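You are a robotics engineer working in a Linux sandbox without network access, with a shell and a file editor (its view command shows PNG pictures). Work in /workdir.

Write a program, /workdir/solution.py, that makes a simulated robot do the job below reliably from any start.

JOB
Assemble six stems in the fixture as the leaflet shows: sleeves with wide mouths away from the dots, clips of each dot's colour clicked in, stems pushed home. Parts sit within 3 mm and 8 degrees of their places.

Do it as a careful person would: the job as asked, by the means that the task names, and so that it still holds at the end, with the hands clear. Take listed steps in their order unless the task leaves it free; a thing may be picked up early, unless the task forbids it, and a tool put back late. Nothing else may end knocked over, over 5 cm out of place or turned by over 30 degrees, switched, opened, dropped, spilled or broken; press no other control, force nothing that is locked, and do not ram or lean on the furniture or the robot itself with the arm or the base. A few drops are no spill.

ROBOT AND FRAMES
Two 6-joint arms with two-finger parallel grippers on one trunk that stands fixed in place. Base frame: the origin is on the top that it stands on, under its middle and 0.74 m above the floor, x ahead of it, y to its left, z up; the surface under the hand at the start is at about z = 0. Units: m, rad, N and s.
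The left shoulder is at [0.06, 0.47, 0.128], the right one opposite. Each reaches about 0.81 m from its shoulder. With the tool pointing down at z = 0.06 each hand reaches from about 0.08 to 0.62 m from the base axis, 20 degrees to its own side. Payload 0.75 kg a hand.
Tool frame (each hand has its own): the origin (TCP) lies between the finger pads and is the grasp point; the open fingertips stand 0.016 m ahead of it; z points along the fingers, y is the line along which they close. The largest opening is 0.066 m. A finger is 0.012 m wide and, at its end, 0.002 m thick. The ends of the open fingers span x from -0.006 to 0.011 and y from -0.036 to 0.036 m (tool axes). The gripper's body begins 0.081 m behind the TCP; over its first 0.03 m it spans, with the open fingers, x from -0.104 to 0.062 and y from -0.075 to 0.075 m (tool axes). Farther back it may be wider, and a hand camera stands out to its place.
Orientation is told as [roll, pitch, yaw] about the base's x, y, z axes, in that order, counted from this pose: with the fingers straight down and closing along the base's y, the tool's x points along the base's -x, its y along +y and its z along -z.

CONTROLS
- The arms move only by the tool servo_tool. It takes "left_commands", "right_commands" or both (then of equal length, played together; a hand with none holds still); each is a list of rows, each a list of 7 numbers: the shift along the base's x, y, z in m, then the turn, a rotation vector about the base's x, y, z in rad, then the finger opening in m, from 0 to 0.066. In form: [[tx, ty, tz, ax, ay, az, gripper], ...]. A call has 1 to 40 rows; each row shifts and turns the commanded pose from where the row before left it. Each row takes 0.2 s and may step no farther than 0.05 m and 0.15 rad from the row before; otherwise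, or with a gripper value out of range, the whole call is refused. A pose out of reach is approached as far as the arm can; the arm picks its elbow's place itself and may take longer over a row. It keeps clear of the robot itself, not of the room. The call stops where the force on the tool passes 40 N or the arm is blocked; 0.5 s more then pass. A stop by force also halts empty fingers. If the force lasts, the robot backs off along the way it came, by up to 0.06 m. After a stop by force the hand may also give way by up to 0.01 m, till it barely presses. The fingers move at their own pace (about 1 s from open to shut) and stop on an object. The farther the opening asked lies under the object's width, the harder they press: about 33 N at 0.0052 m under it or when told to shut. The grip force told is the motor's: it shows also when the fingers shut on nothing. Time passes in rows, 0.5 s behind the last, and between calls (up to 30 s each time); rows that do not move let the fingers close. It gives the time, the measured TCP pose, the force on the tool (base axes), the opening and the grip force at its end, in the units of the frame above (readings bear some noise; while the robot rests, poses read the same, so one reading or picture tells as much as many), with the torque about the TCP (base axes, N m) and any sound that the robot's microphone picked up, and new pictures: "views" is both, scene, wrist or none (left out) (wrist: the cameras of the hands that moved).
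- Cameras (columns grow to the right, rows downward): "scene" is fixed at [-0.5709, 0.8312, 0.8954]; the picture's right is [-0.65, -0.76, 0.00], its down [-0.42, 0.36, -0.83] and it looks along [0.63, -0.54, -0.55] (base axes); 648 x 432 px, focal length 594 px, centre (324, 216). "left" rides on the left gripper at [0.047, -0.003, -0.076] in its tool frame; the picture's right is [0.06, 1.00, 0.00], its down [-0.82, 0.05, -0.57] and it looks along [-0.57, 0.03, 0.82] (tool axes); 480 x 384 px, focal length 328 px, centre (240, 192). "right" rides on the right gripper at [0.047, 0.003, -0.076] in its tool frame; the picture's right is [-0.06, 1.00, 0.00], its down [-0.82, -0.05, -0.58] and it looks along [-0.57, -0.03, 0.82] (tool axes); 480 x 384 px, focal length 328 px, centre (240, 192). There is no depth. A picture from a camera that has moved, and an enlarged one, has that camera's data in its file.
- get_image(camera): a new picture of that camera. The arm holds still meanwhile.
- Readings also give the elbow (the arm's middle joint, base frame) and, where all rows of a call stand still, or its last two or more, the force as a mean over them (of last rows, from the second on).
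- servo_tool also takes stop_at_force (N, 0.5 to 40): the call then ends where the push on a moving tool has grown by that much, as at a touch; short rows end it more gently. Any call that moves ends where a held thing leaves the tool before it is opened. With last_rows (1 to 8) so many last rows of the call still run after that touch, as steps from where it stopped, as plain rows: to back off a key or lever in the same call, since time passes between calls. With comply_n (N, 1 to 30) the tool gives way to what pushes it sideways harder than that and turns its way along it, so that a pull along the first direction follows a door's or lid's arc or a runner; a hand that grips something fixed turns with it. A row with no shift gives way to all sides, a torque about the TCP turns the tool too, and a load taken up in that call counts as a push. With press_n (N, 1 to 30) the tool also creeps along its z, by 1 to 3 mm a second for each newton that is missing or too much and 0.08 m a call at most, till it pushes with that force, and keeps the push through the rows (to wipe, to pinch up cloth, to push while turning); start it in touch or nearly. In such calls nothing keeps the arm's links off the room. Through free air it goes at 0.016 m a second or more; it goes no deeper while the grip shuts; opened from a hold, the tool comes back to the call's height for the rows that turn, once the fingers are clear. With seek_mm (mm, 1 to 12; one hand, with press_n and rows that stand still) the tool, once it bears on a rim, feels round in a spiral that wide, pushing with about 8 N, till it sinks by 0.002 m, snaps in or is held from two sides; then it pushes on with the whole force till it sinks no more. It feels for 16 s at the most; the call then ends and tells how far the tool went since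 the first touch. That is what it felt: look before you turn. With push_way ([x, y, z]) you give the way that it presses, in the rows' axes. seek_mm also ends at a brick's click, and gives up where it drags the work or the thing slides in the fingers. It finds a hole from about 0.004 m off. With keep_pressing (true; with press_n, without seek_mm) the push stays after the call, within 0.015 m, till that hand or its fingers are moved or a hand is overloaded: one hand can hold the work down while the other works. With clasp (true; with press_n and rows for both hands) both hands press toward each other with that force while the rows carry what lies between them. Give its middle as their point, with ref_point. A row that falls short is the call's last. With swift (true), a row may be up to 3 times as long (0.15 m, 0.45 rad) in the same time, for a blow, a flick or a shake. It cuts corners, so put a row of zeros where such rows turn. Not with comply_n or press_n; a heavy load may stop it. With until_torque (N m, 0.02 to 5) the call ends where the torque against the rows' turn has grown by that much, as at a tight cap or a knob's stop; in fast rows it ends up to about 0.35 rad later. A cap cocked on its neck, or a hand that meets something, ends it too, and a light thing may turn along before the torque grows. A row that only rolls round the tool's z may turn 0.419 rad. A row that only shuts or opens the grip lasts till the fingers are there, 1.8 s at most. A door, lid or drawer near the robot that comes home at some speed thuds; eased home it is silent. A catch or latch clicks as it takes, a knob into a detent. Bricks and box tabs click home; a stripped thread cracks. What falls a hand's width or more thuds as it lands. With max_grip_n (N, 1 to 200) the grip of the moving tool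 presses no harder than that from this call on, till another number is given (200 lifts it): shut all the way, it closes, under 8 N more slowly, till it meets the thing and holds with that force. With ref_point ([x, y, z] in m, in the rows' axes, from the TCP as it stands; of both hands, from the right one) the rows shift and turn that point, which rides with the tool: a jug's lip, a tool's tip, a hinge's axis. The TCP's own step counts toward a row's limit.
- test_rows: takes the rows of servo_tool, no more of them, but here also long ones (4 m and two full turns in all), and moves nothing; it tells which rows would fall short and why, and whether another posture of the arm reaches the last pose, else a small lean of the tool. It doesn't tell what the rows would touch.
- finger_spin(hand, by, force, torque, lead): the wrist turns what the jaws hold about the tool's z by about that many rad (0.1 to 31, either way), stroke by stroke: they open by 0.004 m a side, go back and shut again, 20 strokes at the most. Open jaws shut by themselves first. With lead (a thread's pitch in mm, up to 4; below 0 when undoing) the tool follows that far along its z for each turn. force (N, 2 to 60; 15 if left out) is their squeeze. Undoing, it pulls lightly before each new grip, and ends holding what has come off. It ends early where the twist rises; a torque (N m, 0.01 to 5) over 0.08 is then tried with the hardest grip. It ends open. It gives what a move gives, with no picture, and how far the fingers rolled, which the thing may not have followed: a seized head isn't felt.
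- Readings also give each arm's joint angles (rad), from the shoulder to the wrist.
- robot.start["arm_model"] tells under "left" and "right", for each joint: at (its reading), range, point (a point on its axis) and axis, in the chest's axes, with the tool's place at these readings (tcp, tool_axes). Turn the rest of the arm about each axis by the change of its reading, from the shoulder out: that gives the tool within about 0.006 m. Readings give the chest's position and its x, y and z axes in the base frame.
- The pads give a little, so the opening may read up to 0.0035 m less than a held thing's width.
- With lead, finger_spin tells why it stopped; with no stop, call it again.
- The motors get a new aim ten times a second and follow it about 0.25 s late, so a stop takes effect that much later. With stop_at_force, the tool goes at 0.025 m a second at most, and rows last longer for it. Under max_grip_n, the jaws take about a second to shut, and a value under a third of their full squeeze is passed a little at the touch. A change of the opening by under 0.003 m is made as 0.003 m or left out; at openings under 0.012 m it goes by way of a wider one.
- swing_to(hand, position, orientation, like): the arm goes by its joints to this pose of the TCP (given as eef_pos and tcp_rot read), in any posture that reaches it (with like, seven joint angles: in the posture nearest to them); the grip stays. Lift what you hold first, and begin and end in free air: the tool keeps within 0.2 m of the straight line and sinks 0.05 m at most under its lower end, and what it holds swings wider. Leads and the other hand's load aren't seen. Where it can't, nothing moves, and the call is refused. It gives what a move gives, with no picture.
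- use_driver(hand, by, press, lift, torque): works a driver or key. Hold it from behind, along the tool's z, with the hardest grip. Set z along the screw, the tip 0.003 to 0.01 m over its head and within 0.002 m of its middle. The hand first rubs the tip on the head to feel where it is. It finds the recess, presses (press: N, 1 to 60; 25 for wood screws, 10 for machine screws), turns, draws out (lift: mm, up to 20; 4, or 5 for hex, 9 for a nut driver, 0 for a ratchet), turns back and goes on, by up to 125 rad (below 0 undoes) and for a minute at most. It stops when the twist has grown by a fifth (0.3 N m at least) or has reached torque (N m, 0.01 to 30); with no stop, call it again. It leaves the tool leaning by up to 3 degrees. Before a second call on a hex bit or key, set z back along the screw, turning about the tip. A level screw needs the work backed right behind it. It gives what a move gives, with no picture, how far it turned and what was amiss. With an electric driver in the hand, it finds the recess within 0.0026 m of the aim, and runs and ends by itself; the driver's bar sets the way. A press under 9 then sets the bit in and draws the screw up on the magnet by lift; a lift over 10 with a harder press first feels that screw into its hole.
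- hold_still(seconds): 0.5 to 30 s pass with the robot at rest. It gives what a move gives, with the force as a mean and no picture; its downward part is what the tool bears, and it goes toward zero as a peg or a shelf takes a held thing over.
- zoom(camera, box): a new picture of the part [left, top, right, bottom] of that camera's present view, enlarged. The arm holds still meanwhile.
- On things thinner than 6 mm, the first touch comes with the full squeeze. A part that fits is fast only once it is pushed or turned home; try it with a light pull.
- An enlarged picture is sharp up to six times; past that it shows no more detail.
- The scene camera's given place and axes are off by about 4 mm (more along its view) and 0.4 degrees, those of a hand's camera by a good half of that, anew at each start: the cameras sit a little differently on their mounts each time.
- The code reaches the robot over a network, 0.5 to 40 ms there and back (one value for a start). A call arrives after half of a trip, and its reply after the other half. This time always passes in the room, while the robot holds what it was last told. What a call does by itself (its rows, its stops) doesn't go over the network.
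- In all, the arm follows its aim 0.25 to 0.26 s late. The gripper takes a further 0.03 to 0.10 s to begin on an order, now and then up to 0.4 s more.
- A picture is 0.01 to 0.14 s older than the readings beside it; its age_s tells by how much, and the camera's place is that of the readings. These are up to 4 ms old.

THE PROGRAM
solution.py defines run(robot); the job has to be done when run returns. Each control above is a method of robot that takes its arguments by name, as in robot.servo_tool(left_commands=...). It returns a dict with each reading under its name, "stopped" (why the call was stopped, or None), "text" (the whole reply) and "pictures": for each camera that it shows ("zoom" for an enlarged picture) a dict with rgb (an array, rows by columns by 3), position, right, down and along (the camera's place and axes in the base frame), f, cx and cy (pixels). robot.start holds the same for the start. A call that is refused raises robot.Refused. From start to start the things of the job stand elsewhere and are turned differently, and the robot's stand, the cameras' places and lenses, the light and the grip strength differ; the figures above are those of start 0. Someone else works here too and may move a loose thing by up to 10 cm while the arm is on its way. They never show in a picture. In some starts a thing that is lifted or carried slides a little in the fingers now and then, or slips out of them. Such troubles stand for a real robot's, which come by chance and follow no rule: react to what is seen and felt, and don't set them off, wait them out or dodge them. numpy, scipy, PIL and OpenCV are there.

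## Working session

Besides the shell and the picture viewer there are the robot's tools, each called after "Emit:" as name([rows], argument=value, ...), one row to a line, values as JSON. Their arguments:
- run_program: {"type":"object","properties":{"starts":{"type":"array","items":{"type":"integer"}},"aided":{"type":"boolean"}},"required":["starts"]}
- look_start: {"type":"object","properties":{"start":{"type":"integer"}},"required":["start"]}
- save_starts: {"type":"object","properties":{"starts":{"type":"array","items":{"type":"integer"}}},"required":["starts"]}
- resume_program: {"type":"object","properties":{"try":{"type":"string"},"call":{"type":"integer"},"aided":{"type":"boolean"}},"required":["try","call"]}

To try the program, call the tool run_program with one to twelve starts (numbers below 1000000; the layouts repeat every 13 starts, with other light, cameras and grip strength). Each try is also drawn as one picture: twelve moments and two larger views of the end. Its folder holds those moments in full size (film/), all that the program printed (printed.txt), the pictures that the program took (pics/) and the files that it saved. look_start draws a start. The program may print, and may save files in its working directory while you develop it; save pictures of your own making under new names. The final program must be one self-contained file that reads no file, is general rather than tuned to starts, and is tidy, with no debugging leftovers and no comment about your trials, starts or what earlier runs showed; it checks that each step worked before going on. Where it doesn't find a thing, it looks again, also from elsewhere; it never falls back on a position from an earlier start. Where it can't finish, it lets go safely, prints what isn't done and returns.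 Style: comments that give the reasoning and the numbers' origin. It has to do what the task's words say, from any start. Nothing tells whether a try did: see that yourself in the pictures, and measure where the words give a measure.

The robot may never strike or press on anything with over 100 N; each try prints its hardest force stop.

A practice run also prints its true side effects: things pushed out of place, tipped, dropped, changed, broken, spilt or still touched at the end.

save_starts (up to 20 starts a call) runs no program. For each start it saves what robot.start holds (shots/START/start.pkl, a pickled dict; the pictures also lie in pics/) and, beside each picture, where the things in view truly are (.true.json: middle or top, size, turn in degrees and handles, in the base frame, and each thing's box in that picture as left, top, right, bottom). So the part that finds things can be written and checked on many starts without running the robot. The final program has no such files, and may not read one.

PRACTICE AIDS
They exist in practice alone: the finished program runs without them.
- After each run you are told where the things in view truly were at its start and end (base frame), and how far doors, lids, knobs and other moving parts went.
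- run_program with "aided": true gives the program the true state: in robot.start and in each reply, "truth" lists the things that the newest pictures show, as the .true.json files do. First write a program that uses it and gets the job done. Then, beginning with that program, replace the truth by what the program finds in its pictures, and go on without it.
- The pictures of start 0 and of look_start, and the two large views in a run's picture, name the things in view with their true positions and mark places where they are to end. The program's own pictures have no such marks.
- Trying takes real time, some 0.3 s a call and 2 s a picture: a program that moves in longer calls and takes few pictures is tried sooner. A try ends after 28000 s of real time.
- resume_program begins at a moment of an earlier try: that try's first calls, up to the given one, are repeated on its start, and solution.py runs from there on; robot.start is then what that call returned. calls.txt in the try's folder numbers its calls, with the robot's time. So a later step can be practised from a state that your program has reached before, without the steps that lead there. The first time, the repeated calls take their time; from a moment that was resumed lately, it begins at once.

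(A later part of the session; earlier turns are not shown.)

View /workdir/tmp/a.png

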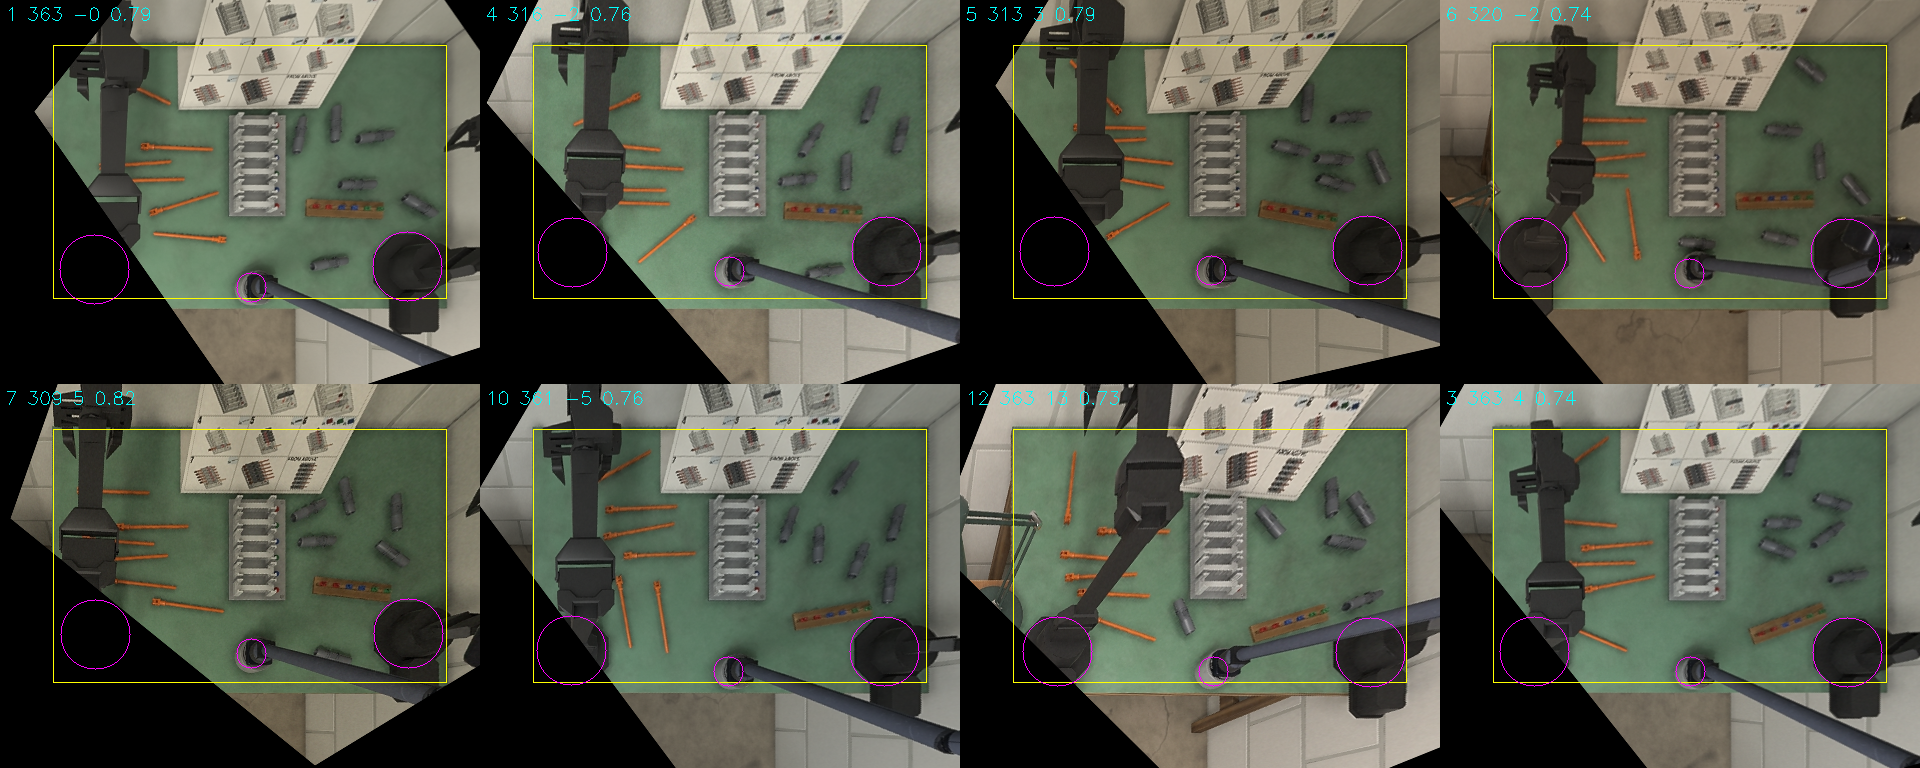

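```bash
cd /workdir && ls -la . dev runs | head -100 && cat dev/mk.sh && cat dev/p1_geom.py
```

```text
.:
total 80
drwxr-xr-x  9 agent agent  4096 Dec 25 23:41 .
drwxr-xr-x 22 root  root   4096 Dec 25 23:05 ..
drwxr-xr-x  2 agent agent  4096 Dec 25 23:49 __pycache__
drwxr-xr-x  2 agent agent  4096 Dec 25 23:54 dev
drwxr-xr-x  2 agent agent  4096 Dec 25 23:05 pics
drwxr-xr-x 13 agent agent  4096 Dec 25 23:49 runs
drwxr-xr-x 15 agent agent  4096 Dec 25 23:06 shots
-rw-r--r--  1 agent agent 43031 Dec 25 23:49 solution.py
drwxr-xr-x  3 agent agent  4096 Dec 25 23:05 start0
drwxr-xr-x  2 agent agent  4096 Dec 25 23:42 tmp

dev:
total 148
drwxr-xr-x 2 agent agent  4096 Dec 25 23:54 .
drwxr-xr-x 9 agent agent  4096 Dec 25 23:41 ..
-rw-r--r-- 1 agent agent  1812 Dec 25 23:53 col.py
-rw-r--r-- 1 agent agent   760 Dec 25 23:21 err0.py
-rw-r--r-- 1 agent agent  1720 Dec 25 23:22 err1.py
-rw-r--r-- 1 agent agent   698 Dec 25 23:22 fing0.py
-rw-r--r-- 1 agent agent  1226 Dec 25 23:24 fingfit.py
-rw-r--r-- 1 agent agent  5221 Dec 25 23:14 fixfit.py
-rw-r--r-- 1 agent agent  1152 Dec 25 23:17 fk0.py
-rw-r--r-- 1 agent agent  4296 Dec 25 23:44 hooks.py
-rw-r--r-- 1 agent agent   742 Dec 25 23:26 kin0.py
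-rw-r--r-- 1 agent agent  1248 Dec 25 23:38 leaf.py
-rwxr-xr-x 1 agent agent   183 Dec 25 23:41 mk.sh
-rw-r--r-- 1 agent agent  5737 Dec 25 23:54 p1_geom.py
-rw-r--r-- 1 agent agent 12310 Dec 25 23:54 p2_vision.py
-rw-r--r-- 1 agent agent  6870 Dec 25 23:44 p3_shapes.py
-rw-r--r-- 1 agent agent 12776 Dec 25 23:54 p4_arm.py
-rw-r--r-- 1 agent agent  4866 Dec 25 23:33 parts.py
-rw-r--r-- 1 agent agent  2092 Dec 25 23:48 raw.py
-rw-r--r-- 1 agent agent  2276 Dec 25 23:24 shapefit.py
-rw-r--r-- 1 agent agent  1445 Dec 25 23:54 t_find.py
-rw-r--r-- 1 agent agent  3069 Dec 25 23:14 vis0.py
-rw-r--r-- 1 agent agent  2487 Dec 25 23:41 x1.py
-rw-r--r-- 1 agent agent   661 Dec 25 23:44 x2.py
-rw-r--r-- 1 agent agent  4700 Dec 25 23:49 x3.py

runs:
total 52
drwxr-xr-x 13 agent agent 4096 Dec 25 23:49 .
drwxr-xr-x  9 agent agent 4096 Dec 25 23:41 ..
drwxr-xr-x  4 agent agent 4096 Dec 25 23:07 002_start7
drwxr-xr-x  4 agent agent 4096 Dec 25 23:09 003_start7
drwxr-xr-x  4 agent agent 4096 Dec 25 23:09 004_start7
drwxr-xr-x  4 agent agent 4096 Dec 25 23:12 005_start7
drwxr-xr-x  4 agent agent 4096 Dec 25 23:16 006_start7
drwxr-xr-x  4 agent agent 4096 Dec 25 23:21 007_start7
drwxr-xr-x  4 agent agent 4096 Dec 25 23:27 008_start7
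drwxr-xr-x  4 agent agent 4096 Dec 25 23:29 009_start7
drwxr-xr-x  5 agent agent 4096 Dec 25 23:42 010_start7
drwxr-xr-x  4 agent agent 4096 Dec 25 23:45 011_start7
drwxr-xr-x  5 agent agent 4096 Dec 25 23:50 012_start7
#!/bin/bash
cd /workdir; cat dev/p1_geom.py dev/p2_vision.py dev/p3_shapes.py dev/p4_arm.py $(for f in "$@"; do echo dev/$f.py; done) > solution.py; python3 -m py_compile solution.py
from collections import namedtuple

import cv2
import numpy as np
from scipy.linalg import block_diag
from scipy.spatial.transform import Rotation

# ----------------------------------------------------------------------------- poses
# Lengths are in mm throughout; only the calls to the robot use metres. A pose is a
# 4 x 4 matrix, a twist is [shift in mm, rotation vector in rad].

DEG = np.pi / 180
DOWN = np.diag([-1.0, 1.0, -1.0])       # the tool's axes at roll = pitch = yaw = 0


def pose(R=None, p=(0, 0, 0)):
    T = np.eye(4)
    T[:3, 3] = p
    if R is not None:
        T[:3, :3] = R
    return T


def shift(x=0.0, y=0.0, z=0.0):
    return pose(None, (x, y, z))


def turn(x=0.0, y=0.0, z=0.0):
    return pose(cv2.Rodrigues(np.array([x, y, z], float))[0])


def inv(T):
    return pose(T[:3, :3].T, -T[:3, :3].T @ T[:3, 3])


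def apply(T, points):
    return np.asarray(points, float) @ T[:3, :3].T + T[:3, 3]


def rotvec(T):
    return Rotation.from_matrix(T[:3, :3]).as_rotvec()


def twist(T):
    return np.r_[T[:3, 3], rotvec(T)]


def untwist(d):
    return shift(*d[:3]) @ turn(*d[3:])


def gap(A, B):
    """The twist in the base's axes that takes pose A to pose B."""
    return np.r_[B[:3, 3] - A[:3, 3], rotvec(B @ inv(A))]


def nudge(T, d):
    """Pose T moved by a twist in the base's axes."""
    return pose(turn(*d[3:])[:3, :3] @ T[:3, :3], T[:3, 3] + d[:3])


def heading(T):
    return np.arctan2(T[1, 0], T[0, 0])


def level(T, z=None):
    """Pose T laid flat, optionally at height z."""
    return shift(T[0, 3], T[1, 3], T[2, 3] if z is None else z) @ turn(z=heading(T))


def spread(x, y, z, roll, pitch, yaw):
    """Standard deviations of a pose along and about its own axes, from mm and degrees."""
    return np.array([x, y, z, roll * DEG, pitch * DEG, yaw * DEG])


def norm(v):
    return float(np.linalg.norm(v))


def axes_pose(axes, p):
    U, _, V = np.linalg.svd(np.array(axes, float).T)    # the readings are rounded
    return pose(U @ V, p)


# ----------------------------------------------------------------------------- shapes

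class Shape:
    """A rigid thing as the edges that show in a picture and the solids that hide them."""

    def __init__(self):
        self.marks = np.zeros((0, 6))       # points on sharp edges, with their tangents
        self.boxes = np.zeros((0, 2, 3))
        self.tubes = []                     # round bodies about x: x0, r0, x1, r1, points

    def line(self, a, b, count):
        a, b = np.array(a, float), np.array(b, float)
        points = a + np.outer((np.arange(count) + 0.5) / count, b - a)
        self._add(points, np.tile((b - a) / norm(b - a), (count, 1)))

    def chain(self, corners, counts):
        for i, count in enumerate(counts):
            self.line(corners[i], corners[(i + 1) % len(corners)], count)

    def arc(self, centre, u, v, radius, count, start=-180, end=180):
        a = (start + (end - start) * (np.arange(count)[:, None] + 0.5) / count) * DEG
        self._add(centre + radius * (np.cos(a) * u + np.sin(a) * v), np.cos(a) * v - np.sin(a) * u)

    def ring(self, x, radius, count, half=180):
        """A circle about x, or the part of it within `half` degrees of the top."""
        self.arc(np.array([x, 0, 0]), np.array([0, 0, 1]), np.array([0, 1, 0]), radius, count, -half, half)

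    def box(self, a, b):
        self.boxes = np.vstack([self.boxes, [[np.minimum(a, b), np.maximum(a, b)]]])

    def tube(self, x0, r0, x1, r1, count):
        self.tubes.append((x0, r0, x1, r1, count))

    def _add(self, points, tangents):
        self.marks = np.vstack([self.marks, np.hstack([points, tangents])])

    def all_edges(self, eye):
        """The sharp edges and the outlines of the round bodies as seen from the eye."""
        rows = [self.marks]
        for x0, r0, x1, r1, count in self.tubes:
            slope = (r1 - r0) / (x1 - x0)
            cosine = (r0 + slope * (eye[0] - x0)) / np.hypot(eye[1], eye[2])
            t = (np.arange(count)[:, None] + 0.5) / max(count, 1)
            for side in (-1, 1):
                a = np.arctan2(eye[2], eye[1]) + side * np.arccos(np.clip(cosine, -1, 1))
                along = np.array([1, slope * np.cos(a), slope * np.sin(a)])
                first = np.array([x0, r0 * np.cos(a), r0 * np.sin(a)])
                rows.append(np.hstack([first + t * (x1 - x0) * along, np.tile(along / norm(along), (count, 1))]))
        return np.vstack(rows)

    def edges(self, eye):
        rows = self.all_edges(eye)
        return rows[~self.hides(rows[:, :3], eye)]

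    def hides(self, points, eye, margin=-0.3):
        """Which points a solid hides from the eye. Solids are grown by the margin: shrunk a
        little so as not to hide their own edges, grown to keep clear of another thing's."""
        way = eye - points
        way[np.abs(way) < 1e-6] = 1e-6
        hidden = np.zeros(len(points), bool)
        if len(self.boxes):
            a = (self.boxes[:, 0] - margin - points[:, None]) / way[:, None]
            b = (self.boxes[:, 1] + margin - points[:, None]) / way[:, None]
            near, far = np.minimum(a, b).max(2), np.maximum(a, b).min(2)
            hidden = ((far > near) & (far > 0)).any(1)
        for x0, r0, x1, r1, _ in self.tubes:
            a = (min(x0, x1) - margin - points[:, 0]) / way[:, 0]
            b = (max(x0, x1) + margin - points[:, 0]) / way[:, 0]
            near, far = np.maximum(np.minimum(a, b), 0), np.maximum(a, b)
            closest = -(points[:, 1:] * way[:, 1:]).sum(1) / (way[:, 1:] ** 2).sum(1)
            across = points[:, 1:] + np.clip(closest, near, far)[:, None] * way[:, 1:]
            hidden |= (far > near) & (np.hypot(*across.T) < min(r0, r1) + margin)
        return hidden
```

```bash
cd /workdir && cat dev/p2_vision.py dev/p3_shapes.py
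```

```text
# ----------------------------------------------------------------------------- pictures

FAINT = 0.03        # a slope of 3 % per pixel is half believed to be an edge: thrice the grain

# Colours as log(red / green), log(blue / green). They lie at least 0.28 apart, and a
# camera's cast shifts them by less than 0.1.
PALETTE = {"grey": (0, -0.03), "table": (-0.2, -0.22), "wood": (0.24, -0.36), "orange": (0.6, -0.66),
           "red": (0.75, -0.1), "green": (-0.52, -0.44), "blue": (-0.33, 0.42)}


class Picture:
    """A hand camera's picture. Points given to it are in the camera's own frame."""

    def __init__(self, data):
        self.rgb = np.asarray(data["rgb"])
        self.f = data["f"]
        self.centre = np.array([data["cx"], data["cy"]]) - 0.5
        self.size = np.array(self.rgb.shape[1::-1])
        # In logarithms a contrast does not depend on how bright the light is; the offset
        # keeps the grain of dark parts from counting as contrast.
        self.log = cv2.GaussianBlur(np.log(self.rgb.astype(np.float32) + 20), (0, 0), 0.7)
        self.free = np.ones(self.rgb.shape[:2], np.uint8)
        self._maps = self._colours = None

    def project(self, points):
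        return points[..., :2] / np.maximum(points[..., 2:], 1) * self.f + self.centre

    def rays(self, pixels):
        flat = (np.asarray(pixels, float) - self.centre) / self.f
        return np.concatenate([flat, np.ones_like(flat[..., :1])], -1)

    def cover(self, polygon):
        """Leave out what lies behind this polygon, and 3 px of blur round it."""
        corners = np.round(self.project(polygon)).astype(np.int32)
        cv2.fillPoly(self.free, [corners], 0)
        cv2.polylines(self.free, [corners], True, 0, 6)

    def shows(self, pixels):
        i = np.clip(np.round(pixels).astype(int), 0, self.size - 1)
        return (i > 2).all(-1) & (i < self.size - 3).all(-1) & (self.free[i[..., 1], i[..., 0]] > 0)

    def colours(self):
        """For each pixel, the index of the nearest colour of the palette."""
        if self._colours is None:
            log = np.log(cv2.GaussianBlur(self.rgb.astype(np.float32), (0, 0), 1.0) + 10)
            tint = log[..., [0, 2]] - log[..., 1:2]
            self._colours = ((tint[:, :, None] - np.float32(list(PALETTE.values()))) ** 2).sum(3).argmin(2)
        return self._colours

    def share(self, colour, points):
        """What share of these points shows this colour; 0 if hardly any is in view."""
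        pixels = self.project(points)
        u, v = np.round(pixels[self.shows(pixels)]).astype(int).T
        return float(np.mean(self.colours()[v, u] == list(PALETTE).index(colour))) if len(u) > len(points) / 4 else 0.0

    def patches(self, camera, colour, length, width, height):
        """Poses in the world, best first, where a level rectangle of this size has this
        colour and its surroundings have not. Which end is which is left open."""
        like = self.colours() == list(PALETTE).index(colour)
        layers = np.dstack([like * self.free, self.free]).astype(np.float32)
        distance = (height - camera[2, 3]) / camera[2, 2]
        cell = max(distance / 200, min(width / 6, 5))
        count = int(2.2 * distance / cell)
        lens = np.array([[self.f, 0, self.centre[0]], [0, self.f, self.centre[1]], [0, 0, 1]])
        margin = min(0.45 * width + 2, 10)
        boxes = [(int((length + m) / cell) | 1, int((width + m) / cell) | 1) for m in (0, 2 * margin, 4 * margin)]
        found = []
        for yaw in np.linspace(0, np.pi, int(np.clip(2.5 * length / width, 16, 72)), endpoint=False):
            plane = shift(*apply(camera, (0, 0, distance))) @ turn(z=yaw) @ shift(-count * cell / 2, -count * cell / 2)
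            warp = lens @ (inv(camera) @ plane)[:3, [0, 1, 3]] * [cell, cell, 1]
            flat = cv2.warpPerspective(layers, warp, (count, count), flags=cv2.WARP_INVERSE_MAP | cv2.INTER_LINEAR)
            inner, middle, outer = (cv2.boxFilter(flat, -1, box, normalize=False, borderType=cv2.BORDER_CONSTANT)
                                    for box in boxes)
            ring, in_view = outer - middle, inner[..., 1] / np.prod(boxes[0])
            score = (inner[..., 0] / (inner[..., 1] + 1e-3) - ring[..., 0] / (ring[..., 1] + 1e-3)) * np.sqrt(np.abs(in_view))
            score = cv2.GaussianBlur(score * (in_view > 0.5), (0, 0), 0.6)
            for v, u in np.argwhere((score > 0.35) & (score >= cv2.dilate(score, np.ones(boxes[0][::-1])))):
                found.append((score[v, u], plane @ shift(u * cell, v * cell)))
        kept = []
        for _, T in sorted(found, key=lambda item: -item[0]):
            if not any((np.abs(apply(inv(other), T[:3, 3])[:2]) < (0.6 * length, width + 4)).all() for other in kept):
                kept.append(T)
        return kept

    def edge_maps(self):
        """For eight directions, how surely each pixel lies on an edge with that normal."""
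        if self._maps is None:
            gx, gy = cv2.Sobel(self.log, -1, 1, 0) / 8, cv2.Sobel(self.log, -1, 0, 1) / 8
            xx, xy, yy = (gx * gx).mean(2), (gx * gy).mean(2), (gy * gy).mean(2)
            self._maps = []
            for a in np.arange(8) * np.pi / 4:
                swing = (xx - yy) / 2 * np.float32(np.cos(a)) + xy * np.float32(np.sin(a))
                across, along = (np.sqrt(np.maximum((xx + yy) / 2 + s * swing, 0)) for s in (1, -1))
                excess = np.maximum(across - along, 0) ** 2
                self._maps.append(excess / (excess + np.float32(FAINT ** 2)) * self.free)
        return self._maps

    def nearest_edges(self, pixels, normals, sigma):
        """How far along each normal the likeliest edge lies, and how likely it is."""
        reach = np.ceil(2.5 * sigma) + 1
        steps = np.arange(-reach - 1, reach + 1.01, 0.5)
        line = pixels[:, None] + normals[:, None] * steps[:, None]
        beside = normals[:, None, ::-1] * [-1, 1]
        profile = sum(cv2.remap(self.log, (line + s * beside).astype(np.float32), None, cv2.INTER_LINEAR,
                                borderMode=cv2.BORDER_REPLICATE) for s in (-1.5, 0, 1.5)) / 3
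        slope = np.sqrt((((profile[:, 4:] - profile[:, :-4]) / 2) ** 2).mean(2))
        before, here, after = slope[:, :-2], slope[:, 1:-1], slope[:, 2:]
        offsets = steps[3:-3] + 0.25 * (before - after) / np.minimum(before - 2 * here + after, -1e-9)
        peaks = (here >= before) & (here > after) & (here > FAINT / 3) & self.shows(line[:, 3:-3])
        likely = peaks * here ** 2 / (here ** 2 + FAINT ** 2) * np.exp(-0.5 * (offsets / sigma).clip(-9, 9) ** 2)
        best = np.arange(len(pixels)), likely.argmax(1)
        return np.where(likely[best] > 0, offsets[best], 0), likely[best]


class Match:
    """Fits a shape's edges to a picture, starting from a guess of its pose in the camera.

    The guess comes with a covariance along the shape's own axes. Blockers are other things
    (shape, pose in the camera) that may hide parts of it. Afterwards `pose` is the result,
    `information` what the picture alone tells about it, `score` the share of the edges in
    view that are there, and `seen` their number."""

    def __init__(self, picture, shape, guess, covariance, blockers=()):
        self.picture, self.shape, self.blockers = picture, shape, blockers
        self.guess, self.covariance = guess, covariance
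        self.pose, self.information, self.score, self.seen, self.merit = guess, np.zeros((6, 6)), 0.0, 0, -np.inf
        for start, sigma in self._starts():
            self._refine(start, sigma)

    def _view(self, T):
        """The edge points in sight: pixels, normals, and the pixels' derivatives by a twist."""
        edges = self.shape.edges(inv(T)[:3, 3])
        points = apply(T, edges[:, :3])
        keep = points[:, 2] > 20
        for shape, place in self.blockers:
            keep &= ~shape.hides(apply(inv(place), points), inv(place)[:3, 3], 0.7)
        edges, points = edges[keep], points[keep]
        pixels = self.picture.project(points)
        lens = np.concatenate([np.tile(np.eye(2), (len(points), 1, 1)), -points[:, :2, None] / points[:, 2:, None]], 2)
        by_shift = lens @ T[:3, :3] * (self.picture.f / points[:, 2, None, None])
        tangents = (by_shift @ edges[:, 3:, None])[..., 0]
        normals = tangents[:, ::-1] * [1, -1] / (np.linalg.norm(tangents, axis=1, keepdims=True) + 1e-9)
        return pixels, normals, np.concatenate([by_shift, np.cross(edges[:, None, :3], by_shift)], 2)

    def _starts(self):
        """Where the guess is looser than an edge search can span, try a grid of poses within
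        2.5 sigma, each at every shift in the picture, and start from the best few."""
        pixels, normals, slopes = self._view(self.guess)
        inside = self.picture.shows(pixels)
        if inside.sum() < 10:
            return []
        root = np.linalg.cholesky(self.covariance)
        slopes = slopes[inside] @ root
        across = (normals[inside, None] @ slopes)[:, 0]
        if norm(across) / np.sqrt(len(across)) < 1.2:
            return [(self.guess, 2.0)]
        shifting = slopes.mean(0)
        others = np.linalg.svd(shifting)[2][2:].T
        _, sizes, modes = np.linalg.svd(across @ others / np.sqrt(len(across)), full_matrices=False)
        pitch = 2.0
        while np.prod(2 * np.floor(2.5 * sizes / pitch) + 1) > 130:
            pitch *= 1.1
        axes = [np.arange(-np.floor(2.5 * s / pitch), np.floor(2.5 * s / pitch) + 1) * pitch / max(s, 1e-9) for s in sizes]
        grid = np.stack(np.meshgrid(*axes), -1).reshape(-1, 4)
        grid = grid[np.linalg.norm(grid, axis=1) < 3] @ modes @ others.T
        reach = int(min(3 * np.linalg.norm(shifting, axis=1).max() + 2, 60))
        maps = [np.pad(cv2.GaussianBlur(m, (0, 0), 0.5 * pitch), 2 * reach) for m in self.picture.edge_maps()]
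        moves = np.stack(np.meshgrid(*[np.arange(-reach, reach + 1)] * 2), -1) @ np.linalg.pinv(shifting).T
        found = []
        for deviation in grid:
            pixels, normals, _ = self._view(self.guess @ untwist(root @ deviation))
            kinds = np.round(np.arctan2(normals[:, 1], normals[:, 0]) * 8 / np.pi).astype(int) % 8
            near = ((pixels > -reach) & (pixels < self.picture.size + reach - 1)).all(1)
            stride = near.sum() // 250 + 1
            votes = np.zeros(moves.shape[:2], np.float32)
            for (u, v), kind in zip(np.round(pixels[near][::stride]).astype(int) + reach, kinds[near][::stride]):
                votes += maps[kind][v:v + 2 * reach + 1, u:u + 2 * reach + 1]
            votes *= stride * np.exp(-0.01 * ((moves + deviation) ** 2).sum(2))
            best = np.unravel_index(votes.argmax(), votes.shape)
            found.append((votes[best], deviation + moves[best]))
        found.sort(key=lambda item: -item[0])
        return [(self.guess @ untwist(root @ deviation), 1.2 * pitch) for _, deviation in found[:4]]

    def _refine(self, T, first_sigma):
        """Gauss-Newton steps on the edges' offsets, with an ever narrower search."""
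        stiffness = np.linalg.inv(self.covariance)
        for sigma in np.r_[np.geomspace(first_sigma, 1.0, 6), 1.0, 1.0]:
            pixels, normals, slopes = self._view(T)
            inside = self.picture.shows(pixels)
            if inside.sum() < 10:
                return
            offsets, likely = self.picture.nearest_edges(pixels[inside], normals[inside], sigma)
            rows = (normals[inside, None] @ slopes[inside])[:, 0]
            deviation, step = twist(inv(self.guess) @ T), np.zeros(6)
            # Neighbouring points err alike, so together they count as 60 at most, of 0.4 px each.
            trust = likely * min(1, 60 / len(rows)) / 0.4 ** 2
            for _ in range(3):
                weights = trust / (1 + ((offsets - rows @ step) / (0.7 * sigma)) ** 2)
                information = rows.T * weights @ rows
                step = np.linalg.solve(information + stiffness, rows.T @ (weights * offsets) - stiffness @ deviation)
            T = T @ untwist(step)
        merit = likely.sum() * likely.mean() * np.exp(-0.005 * deviation @ stiffness @ deviation)
        if merit > self.merit:
            self.pose, self.information, self.merit = T, information, merit
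            self.score, self.seen = likely.mean(), len(likely)

# ----------------------------------------------------------------------------- the things
# All sizes are the things' own, measured in close-up pictures. The world is the fixture's
# frame: origin on the table under its middle, x along the row of bays, the dots towards -y.

PITCH = 48.0                                # from bay to bay
PLATE, BEAM, POSTS = 10.0, 27.6, 43.4       # heights of the fixture's three levels
DOT_Y, DOT_RADIUS = -72.0, 8.4
SLEEVE_AXIS = 12.5                          # above whatever a sleeve lies on
POCKET = 3.0                                # the pocket's middle, along the sleeve
STEM_AXIS = 5.5                             # above the table
CLIP_ON_RACK = 20.0                         # height of a clip's middle


def bay_x(bay):
    return PITCH * (bay - 2.5)


def fixture_shape():
    shape = Shape()
    shape.box((-149.5, -99.3, 0), (149.5, 67.6, PLATE))
    shape.chain([(-149.5, -99.3, PLATE), (149.5, -99.3, PLATE), (149.5, 67.6, PLATE), (-149.5, 67.6, PLATE)],
                [50, 30, 50, 30])
    for x in map(bay_x, range(6)):
        shape.arc(np.array([x, DOT_Y, PLATE]), *np.eye(3)[:2], DOT_RADIUS, 16)
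        shape.box((x - 7.9, -56, PLATE), (x + 7.9, 56, BEAM))
        for sx in (-1, 1):
            shape.line((x + sx * 7.9, -40.15, BEAM), (x + sx * 7.9, 40.15, BEAM), 16)
            for sy in (-1, 1):
                def at(across, along, z):
                    return x + sx * across, sy * along, z
                # A block under each end of the beam carries two L-shaped posts.
                shape.box(at(0, 40.15, PLATE), at(19.4, 56, BEAM))
                shape.box(at(15.15, 40.15, PLATE), at(19.4, 56, POSTS))
                shape.box(at(11.95, 51.7, PLATE), at(19.4, 56, POSTS))
                outline = [(19.4, 56), (11.95, 56), (11.95, 51.7), (15.15, 51.7), (15.15, 40.15), (19.4, 40.15)]
                shape.chain([at(a, b, POSTS) for a, b in outline], [3, 1, 1, 4, 1, 6])
                shape.chain([at(0, 56, PLATE), at(19.4, 56, PLATE), at(19.4, 56, POSTS)], [4, 6])
                shape.chain([at(7.9, 40.15, PLATE), at(19.4, 40.15, PLATE), at(19.4, 40.15, POSTS)], [2, 6])
                shape.chain([at(0, 56, BEAM), at(11.95, 56, BEAM), at(11.95, 56, POSTS)], [3, 3])
                shape.line(at(7.9, 40.15, BEAM), at(15.15, 40.15, BEAM), 2)
    return shape


def sleeve_shape():
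    """x runs from the wide mouth to the narrow one, and the clip's pocket faces up."""
    shape = Shape()
    wide, waist, narrow, rib = 13.4, 11.65, 11.95, 13.4
    near, far, floor, rails = -6.5, 12.4, 8.7, 10.85        # the pocket
    for end, radius, mouth in ((-1, wide, 9.5), (1, narrow, 8.0)):
        shape.tube(end * 51, radius - 1.3, end * 49.7, radius, 1)
        shape.ring(end * 49.7, radius, 24)
        shape.ring(end * 51, radius - 1.3, 24)
        shape.ring(end * 51, mouth, 20)
    shape.tube(-49.7, wide, -11.15, wide, 14)
    shape.tube(-11.15, waist, near, waist, 2)
    shape.tube(far, waist, 24, waist, 0)
    shape.tube(24, narrow, 49.7, narrow, 10)
    shape.ring(-11.15, wide, 14, 80)
    shape.ring(-11.15, waist, 10, 70)
    for a, b in ((14.55, 17.1), (21.3, 23.95)):
        shape.tube(a, rib, b, rib, 0)
        shape.ring(a, rib, 12, 75)
        shape.ring(b, rib, 12, 75)
    shape.box((near, -8, -8), (far, 8, floor))
    for x in (near, far):
        shape.ring(x, waist, 6, 30)
        shape.line((x, -6.4, floor), (x, 6.4, floor), 5)
    for s in (-1, 1):
        for a, b in ((-13.9, -11.3), (14.55, 17.1), (21.3, 23.95)):     # lugs at the sides
            shape.box((a, 0, -3.3), (b, s * 16.55, 3.3))
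            shape.chain([(a, s * 13, 3.3), (a, s * 16.55, 3.3), (b, s * 16.55, 3.3), (b, s * 13, 3.3)], [2, 2, 2])
            for x in (a, b):
                shape.chain([(x, s * 16.55, 3.3), (x, s * 16.55, -3.3), (x, s * 13, -3.3)], [2, 2])
        shape.box((near, s * 6.4, 0), (far, s * 8.2, rails))
        shape.chain([(near, s * 6.4, rails), (far, s * 6.4, rails), (far, s * 8.2, rails), (near, s * 8.2, rails)],
                    [8, 1, 8, 1])
        shape.line((near, s * 6.4, floor), (far, s * 6.4, floor), 6)
    return shape


def stem_shape():
    """x runs from the forked head to the tip; the fork's slot is upright."""
    shape = Shape()
    profile = [(108, 2.7), (106, 4.4), (-68.8, 4.4), (-72.3, 7.0), (-75.9, 5.8), (-85.8, 5.8)]
    for a, b, count in zip(profile, profile[1:], (2, 45, 2, 2, 4)):
        shape.tube(*a, *b, count)
    shape.ring(108, 2.7, 10)
    shape.ring(106, 4.4, 12)
    shape.ring(-72.3, 7.0, 8, 90)
    for a, b, y0, y1, z, counts in ((-85.8, -92.9, -8.2, 8.2, 5.0, [2, 6, 2, 6]),       # the collar
                                    (-92.9, -108, 2.9, 7.25, 4.8, [5, 2, 5]),           # the prongs
                                    (-92.9, -108, -2.9, -7.25, 4.8, [5, 2, 5])):
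        shape.box((a, y0, -z), (b, y1, z))
        for s in (-1, 1):
            shape.chain([(a, y0, s * z), (b, y0, s * z), (b, y1, s * z), (a, y1, s * z)], counts)
        for y in (y0, y1):
            shape.line((b, y, -z), (b, y, z), 3)
    return shape


def clip_shape():
    """A frame that is open towards +x, where its roller sits."""
    shape = Shape()
    x, y, z, inner, back = 8.5, 5.4, 3.5, 3.7, -5.4
    shape.box((-x, -y, -z), (back, y, z))
    shape.box((-x, -y, -z), (2, y, -1))
    shape.chain([(x, inner, z), (x, y, z), (-x, y, z), (-x, -y, z), (x, -y, z), (x, -inner, z), (back, -inner, z),
                 (back, inner, z)], [1, 10, 7, 10, 1, 8, 5, 8])
    shape.line((-x, -y, -z), (-x, y, -z), 7)
    for s in (-1, 1):
        shape.box((-x, s * inner, -z), (x, s * y, z))
        shape.chain([(-x, s * y, z), (-x, s * y, -z), (x, s * y, -z), (x, s * y, z)], [4, 10, 4])
        shape.chain([(x, s * y, -z), (x, s * inner, -z), (x, s * inner, z)], [1, 4])
    return shape


def leaflet_shape():
    """The origin is the middle of its foot; it leans back by 30 degrees."""
    shape = Shape()
    shape.chain([(0, 210, 0), (151, 210, 263), (151, -210, 263), (0, -210, 0)], [40] * 4)
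    return shape


def finger_shape(opening):
    """The fingers' sharp outlines in the hand's frame."""
    shape = Shape()
    for s in (-1, 1):
        y = opening / 2
        shape.chain([(-22.97, s * (y + 5.03), -50), (-4.97, s * y, 0), (4.97, s * y, 0), (4.97, s * (y + 1.78), 0),
                     (9.92, s * (y + 13), -25)], [25, 10, 2, 16])
    return shape


def finger_shadows(opening):
    """Two polygons in the hand's frame that cover all that the camera sees of the fingers."""
    outline = np.array([(-30, 7, -70), (-5, 0, 0), (5, 0, 0), (5, 1.8, 0), (14, 21, -44), (15, 70, -44), (-30, 70, -70)])
    return [(outline + (0, opening / 2, 0)) * (1, s, 1) for s in (-1, 1)]


FIXTURE, SLEEVE, STEM, CLIP, LEAFLET = fixture_shape(), sleeve_shape(), stem_shape(), clip_shape(), leaflet_shape()
```

```bash
cd /workdir && cat dev/p4_arm.py
```

```text
# ----------------------------------------------------------------------------- the arms
# The hand's frame has the tool's axes, with its origin between the fingertips.

FINGERTIPS = shift(3.8, 0, 16)
MOUNTS = {      # the cameras in the hand's frame, from the robot's description
    "left": shift(43.2, -2.76, -91.5) @ turn(*np.array([-28.1, -26.43, 83.63]) * DEG),
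    "right": shift(43.2, 2.76, -91.5) @ turn(*np.array([-26.86, -28.55, 90.23]) * DEG)}
JOINTS = [0, 1, 3, 4, 5, 6]     # of the seven readings; the third is a dummy

SLACK = np.array([4, 12, 4, 1.5, 1, 4]) * 1e-3      # rad; most of each joint's dead band by friction

# The readings are off by several degrees and millimetres. A Kalman filter learns why from
# every picture of a known thing. Its parts, with their standard deviations beforehand:
OFFSETS, SAG, WRIST, STAND, LOCAL = slice(0, 6), slice(6, 8), slice(8, 14), slice(14, 20), slice(20, 26)
DOUBT = np.r_[np.array([1.5, 1, 1, 2.5, 2.5, 2.5]) * DEG,    # each joint's zero
              np.array([1.0, 1.0]) * DEG,                    # shoulder and elbow at full stretch
              spread(2, 2, 2, 1, 1, 1),                      # the hand on its wrist
              spread(1, 1, 2, 0.1, 0.1, 0.1),                # the arm's base in the world
              spread(0.6, 0.6, 0.8, 0.15, 0.15, 0.15)]       # the rest, which varies with posture

Sighting = namedtuple("Sighting", "pose score merit state doubt")


def hand_pose(x=0.0, y=0.0, z=0.0, yaw=0.0, pitch=0.0, roll=0.0):
    """Fingers down, the camera looking along `yaw`; a positive pitch tips its view down."""
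    return shift(x, y, z) @ turn(z=yaw) @ turn(y=pitch) @ turn(x=roll) @ pose(DOWN)


class Arm:
    def __init__(self, robot, side):
        self.robot, self.side = robot, side
        model, chest = robot.start["arm_model"][side], np.array(robot.start["chest position"])
        self.axes = np.array([np.array(model["axis"][j]) / norm(model["axis"][j]) for j in JOINTS])
        self.pivots = (np.array(model["point"])[JOINTS] + chest) * 1000
        self.limits = np.array(model["range"])[JOINTS]
        self.home_q = np.array(model["at"])[JOINTS]
        self.home = axes_pose(model["tool_axes"], (np.array(model["tcp"]) + chest) * 1000)
        self.mount = MOUNTS[side]
        self.base = np.eye(4)               # the robot's base frame in the world
        self.state, self.doubt = np.zeros(26), np.diag(DOUBT ** 2)
        self.opening = 66.0                 # as last ordered
        self.q = self.home_q
        self.lead = np.zeros(6)             # how far each joint's aim is ahead of the joint
        self._note(robot.start)

    # ---- where the hand is

    def _note(self, reply):
        side = self.side
        q = np.array(reply[side + "_joint angles"])[JOINTS]
        # What the model can't explain fades over about half a radian of joint travel.
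        keep = np.ones(26)
        keep[LOCAL] = np.exp(-norm(q - self.q) / 0.6)
        self.state = self.state * keep
        self.doubt = self.doubt * np.outer(keep, keep) + np.diag((1 - keep ** 2) * DOUBT ** 2)
        self.q = q
        R = Rotation.from_euler("xyz", reply[side + "_tcp_rot"]).as_matrix() @ DOWN
        # The pose is read more finely than the joints, so the difference is carried along.
        self.finer = gap(self._chain(q)[0], pose(R, np.array(reply[side + "_eef_pos"]) * 1000))
        self.width = reply[side + "_gripper_width"] * 1000
        self.force = self.base[:3, :3] @ reply[side + "_force"]

    def _chain(self, q):
        """The tool's pose in the base frame for these joint angles, and its Jacobian."""
        R, p, axes, pivots = np.eye(3), np.zeros(3), [], []
        for axis, pivot, angle in zip(self.axes, self.pivots, q - self.home_q):
            axes.append(R @ axis)
            pivots.append(R @ pivot + p)
            R = R @ cv2.Rodrigues(axis * angle)[0]
            p = pivots[-1] - R @ pivot
        tool = pose(R, p) @ self.home
        return tool, np.vstack([np.cross(axes, tool[:3, 3] - pivots).T, np.transpose(axes)])

    def _true(self, q, state):
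        """The hand's pose in the world when the joints read q."""
        bent = q + state[OFFSETS]
        bent[1:3] -= state[SAG] * self._chain(q)[1][2, 1:3] / 600      # by the weight's lever
        tool = nudge(self._chain(bent)[0], self.finer)
        return nudge(untwist(state[STAND]) @ self.base @ tool @ FINGERTIPS @ untwist(state[WRIST]), state[LOCAL])

    @property
    def hand(self):
        return self._true(self.q, self.state)

    @property
    def camera(self):
        return self.hand @ self.mount

    @property
    def shoulder(self):
        return apply(untwist(self.state[STAND]) @ self.base, self.pivots[1])

    def anchor(self, fixture):
        """Make the fixture, roughly found at this pose in the base frame, the world's origin."""
        self.base = inv(fixture)
        self.doubt[STAND, STAND] += np.diag(spread(25, 25, 0, 0, 0, 4) ** 2)

    def joints_for(self, hand, near=None):
        """The joint readings that put the hand at this pose, or None. Without `near`, the
        search starts with the elbow up and the wrist's last joint in mid range."""
        q = near
        if near is None:
            here, there = apply(inv(self.base), hand[:3, 3]) - self.pivots[1], self.home[:3, 3] - self.pivots[1]
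            swing = np.angle(complex(*here[:2]) / complex(*there[:2])) * self.axes[0, 2]
            q = np.array([self.home_q[0] + swing, 0.3, 1.5, 0, 1.35, 0])
            q[5] = twist(inv(self._true(q, self.state)) @ hand)[5] * np.sign(self.axes[5] @ self.home[:3, 2])
        for _ in range(25):
            error = gap(inv(self.base) @ self._true(q, self.state) @ inv(FINGERTIPS), inv(self.base) @ hand @ inv(FINGERTIPS))
            if norm(error[:3]) < 0.03 and norm(error[3:]) < 2e-4:
                q = np.r_[q[:5], np.angle(np.exp(1j * q[5]))]
                return q if (q > self.limits[:, 0]).all() and (q < self.limits[:, 1]).all() else None
            step = np.linalg.solve(self._chain(q + self.state[OFFSETS])[1], error)
            q = q + step / max(1, np.abs(step).max() / 0.4)
            if q[2] < 0.1:      # the elbow is straight: out of reach
                return None
        return None

    # ---- looking

    def picture(self):
        picture = Picture(self.robot.get_image(camera=self.side)["pictures"][self.side])
        for polygon in finger_shadows(self.width):
            picture.cover(apply(inv(self.mount), polygon))
        return picture

    def find_mount(self):
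        """The camera sits a little differently each time; the open fingers show how."""
        picture = Picture(self.robot.get_image(camera=self.side)["pictures"][self.side])
        match = Match(picture, finger_shape(self.width), inv(MOUNTS[self.side]),
                      np.diag(spread(2.5, 2, 3, 0.3, 0.3, 0.3) ** 2))
        if match.score > 0.6:
            self.mount = inv(match.pose)
        return match.score > 0.6

    def sight(self, picture, shape, guess, loose, blockers=()):
        """Match a thing near the guess (a pose in the world; `loose` is its spread). The
        difference is shared between the thing and the filter, by how unsure each is."""
        def seen(x):
            return inv(self._true(self.q, self.state + x[:26]) @ self.mount) @ guess @ untwist(x[26:])
        expected = seen(np.zeros(32))
        slopes = np.array([twist(inv(expected) @ seen(d)) for d in np.eye(32) * 1e-4]).T / 1e-4
        doubt = block_diag(self.doubt, np.diag(loose ** 2))
        joint = slopes @ doubt @ slopes.T + np.diag(spread(0.1, 0.1, 0.1, 0.03, 0.03, 0.03) ** 2)
        view = inv(self.camera)
        match = Match(picture, shape, expected, joint, [(s, view @ T) for s, T in blockers])
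        gain, x = doubt @ slopes.T @ np.linalg.inv(joint), np.zeros(32)
        for _ in range(3):
            x = gain @ (twist(inv(seen(x)) @ match.pose) + slopes @ x)
        shrink = match.information @ np.linalg.inv(np.eye(6) + joint @ match.information)
        return Sighting(guess @ untwist(x[26:]), match.score if match.seen >= 25 else 0.0, match.merit,
                        self.state + x[:26], (doubt - doubt @ slopes.T @ shrink @ slopes @ doubt)[:26, :26])

    def locate(self, picture, shape, guess, loose, blockers=(), enough=0.45):
        """The thing's pose in the world, or None. If it is there, the filter learns from it."""
        sighting = self.sight(picture, shape, guess, loose, blockers)
        if sighting.score < enough:
            return None
        self.state, self.doubt = sighting.state, sighting.doubt
        return sighting.pose

    def locate_held(self, picture, shape, guess, loose, enough=0.4):
        """The same for a thing between the fingers; poses are in the hand's frame."""
        match = Match(picture, shape, inv(self.mount) @ guess, np.diag(loose ** 2))
        return self.mount @ match.pose if match.score >= enough and match.seen >= 20 else None

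    # ---- moving

    def _steps(self, q0, q1, pace):
        """A straight line for the tool, turned as the joints would turn it, so that the
        wrist goes round the way that it can. `pace` is in mm a row."""
        first, last = self._chain(q0)[0], self._chain(q1)[0]
        count = int(max(norm(last[:3, 3] - first[:3, 3]) / pace, np.abs(q1 - q0).max() / 0.2)) + 1
        while True:
            path = [pose(self._chain(q0 + t * (q1 - q0))[0][:3, :3], first[:3, 3] + t * (last[:3, 3] - first[:3, 3]))
                    for t in np.linspace(0, 1, count + 1)]
            steps = np.array([gap(a, b) for a, b in zip(path, path[1:])])
            if np.linalg.norm(steps[:, 3:], axis=1).max() < 0.14:       # the controls allow 0.15
                return steps
            count += 1 + count // 10

    def _rows(self, steps):
        return [[*map(float, step[:3] / 1000), *map(float, step[3:]), self.opening / 1000] for step in steps]

    def _send(self, steps, **options):
        rows, before = self._rows(steps), self.q
        ordered = np.linalg.solve(self._chain(before)[1], np.sum(steps, 0))
        for i in range(0, len(rows), 40):
            self.reply = self.robot.servo_tool(**{self.side + "_commands": rows[i:i + 40]}, views="none", **options)
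            self._note(self.reply)
            if self.reply["stopped"]:
                break
        moved = self.q - before
        self.lead = np.where(np.abs(moved) > 0.005, np.sign(moved) * SLACK, np.clip(self.lead + ordered - moved, -SLACK, SLACK))
        return not self.reply["stopped"]

    def go(self, hand, pace=45.0, **options):
        """Move by the difference between where the hand is and this pose. A joint that turns
        back first gets its dead band on top, or the hand would swerve by several mm."""
        q = self.joints_for(hand, self.q if norm(gap(self.hand, hand)[3:]) < 0.5 else None)
        if q is None:
            return False
        steps = self._steps(self.q, q, pace)
        first, last = self._chain(self.q)[1], self._chain(q)[1]
        going, ending = (np.linalg.solve(J, step) * len(steps) for J, step in ((first, steps[0]), (last, steps[-1])))
        early = np.where(np.abs(going) > 0.002, np.sign(going) * SLACK, self.lead)
        late = np.where(np.abs(ending) > 0.02, np.sign(ending) * SLACK, early)
        steps = np.vstack([first @ (early - self.lead), steps, last @ (late - early)])
        steps = [step for step in steps if step.any()] or [np.zeros(6)]
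        done = self._send(steps, **options)
        if done and np.abs(ending).max() > 0.2:
            self.lead = late
        return done

    def trim(self, error):
        """Take out a small level error by the wrist alone, whose dead bands are the least."""
        J = self._chain(self.q)[1][:, 3:]
        wanted = self.base[:3, :3].T @ [error[0], error[1], 0]
        return self._send([J @ np.linalg.solve(J[[0, 1, 5]], [wanted[0], wanted[1], error[5]])])

    def settle(self, hand, within, tries=6, pace=20.0):
        """Soft joints with friction stop short, so go again until the hand is close enough.
        `within` holds the tolerances across the table and in height."""
        for attempt in range(tries + 1):
            error = gap(self.hand, hand)
            upright = abs(error[2]) < within[1] and norm(error[3:]) < 1.5 * DEG
            if upright and norm(error[:2]) < within[0]:
                return True
            if attempt == tries or not (self.trim(error) if upright and norm(error[:2]) < 2.5 else self.go(hand, pace)):
                return False

    def grip(self, opening, **options):
        """Open or shut. A row that only changes the grip lasts until the fingers are there."""
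        self.opening = float(opening)
        self._send(np.zeros((1, 6)), **options)
```

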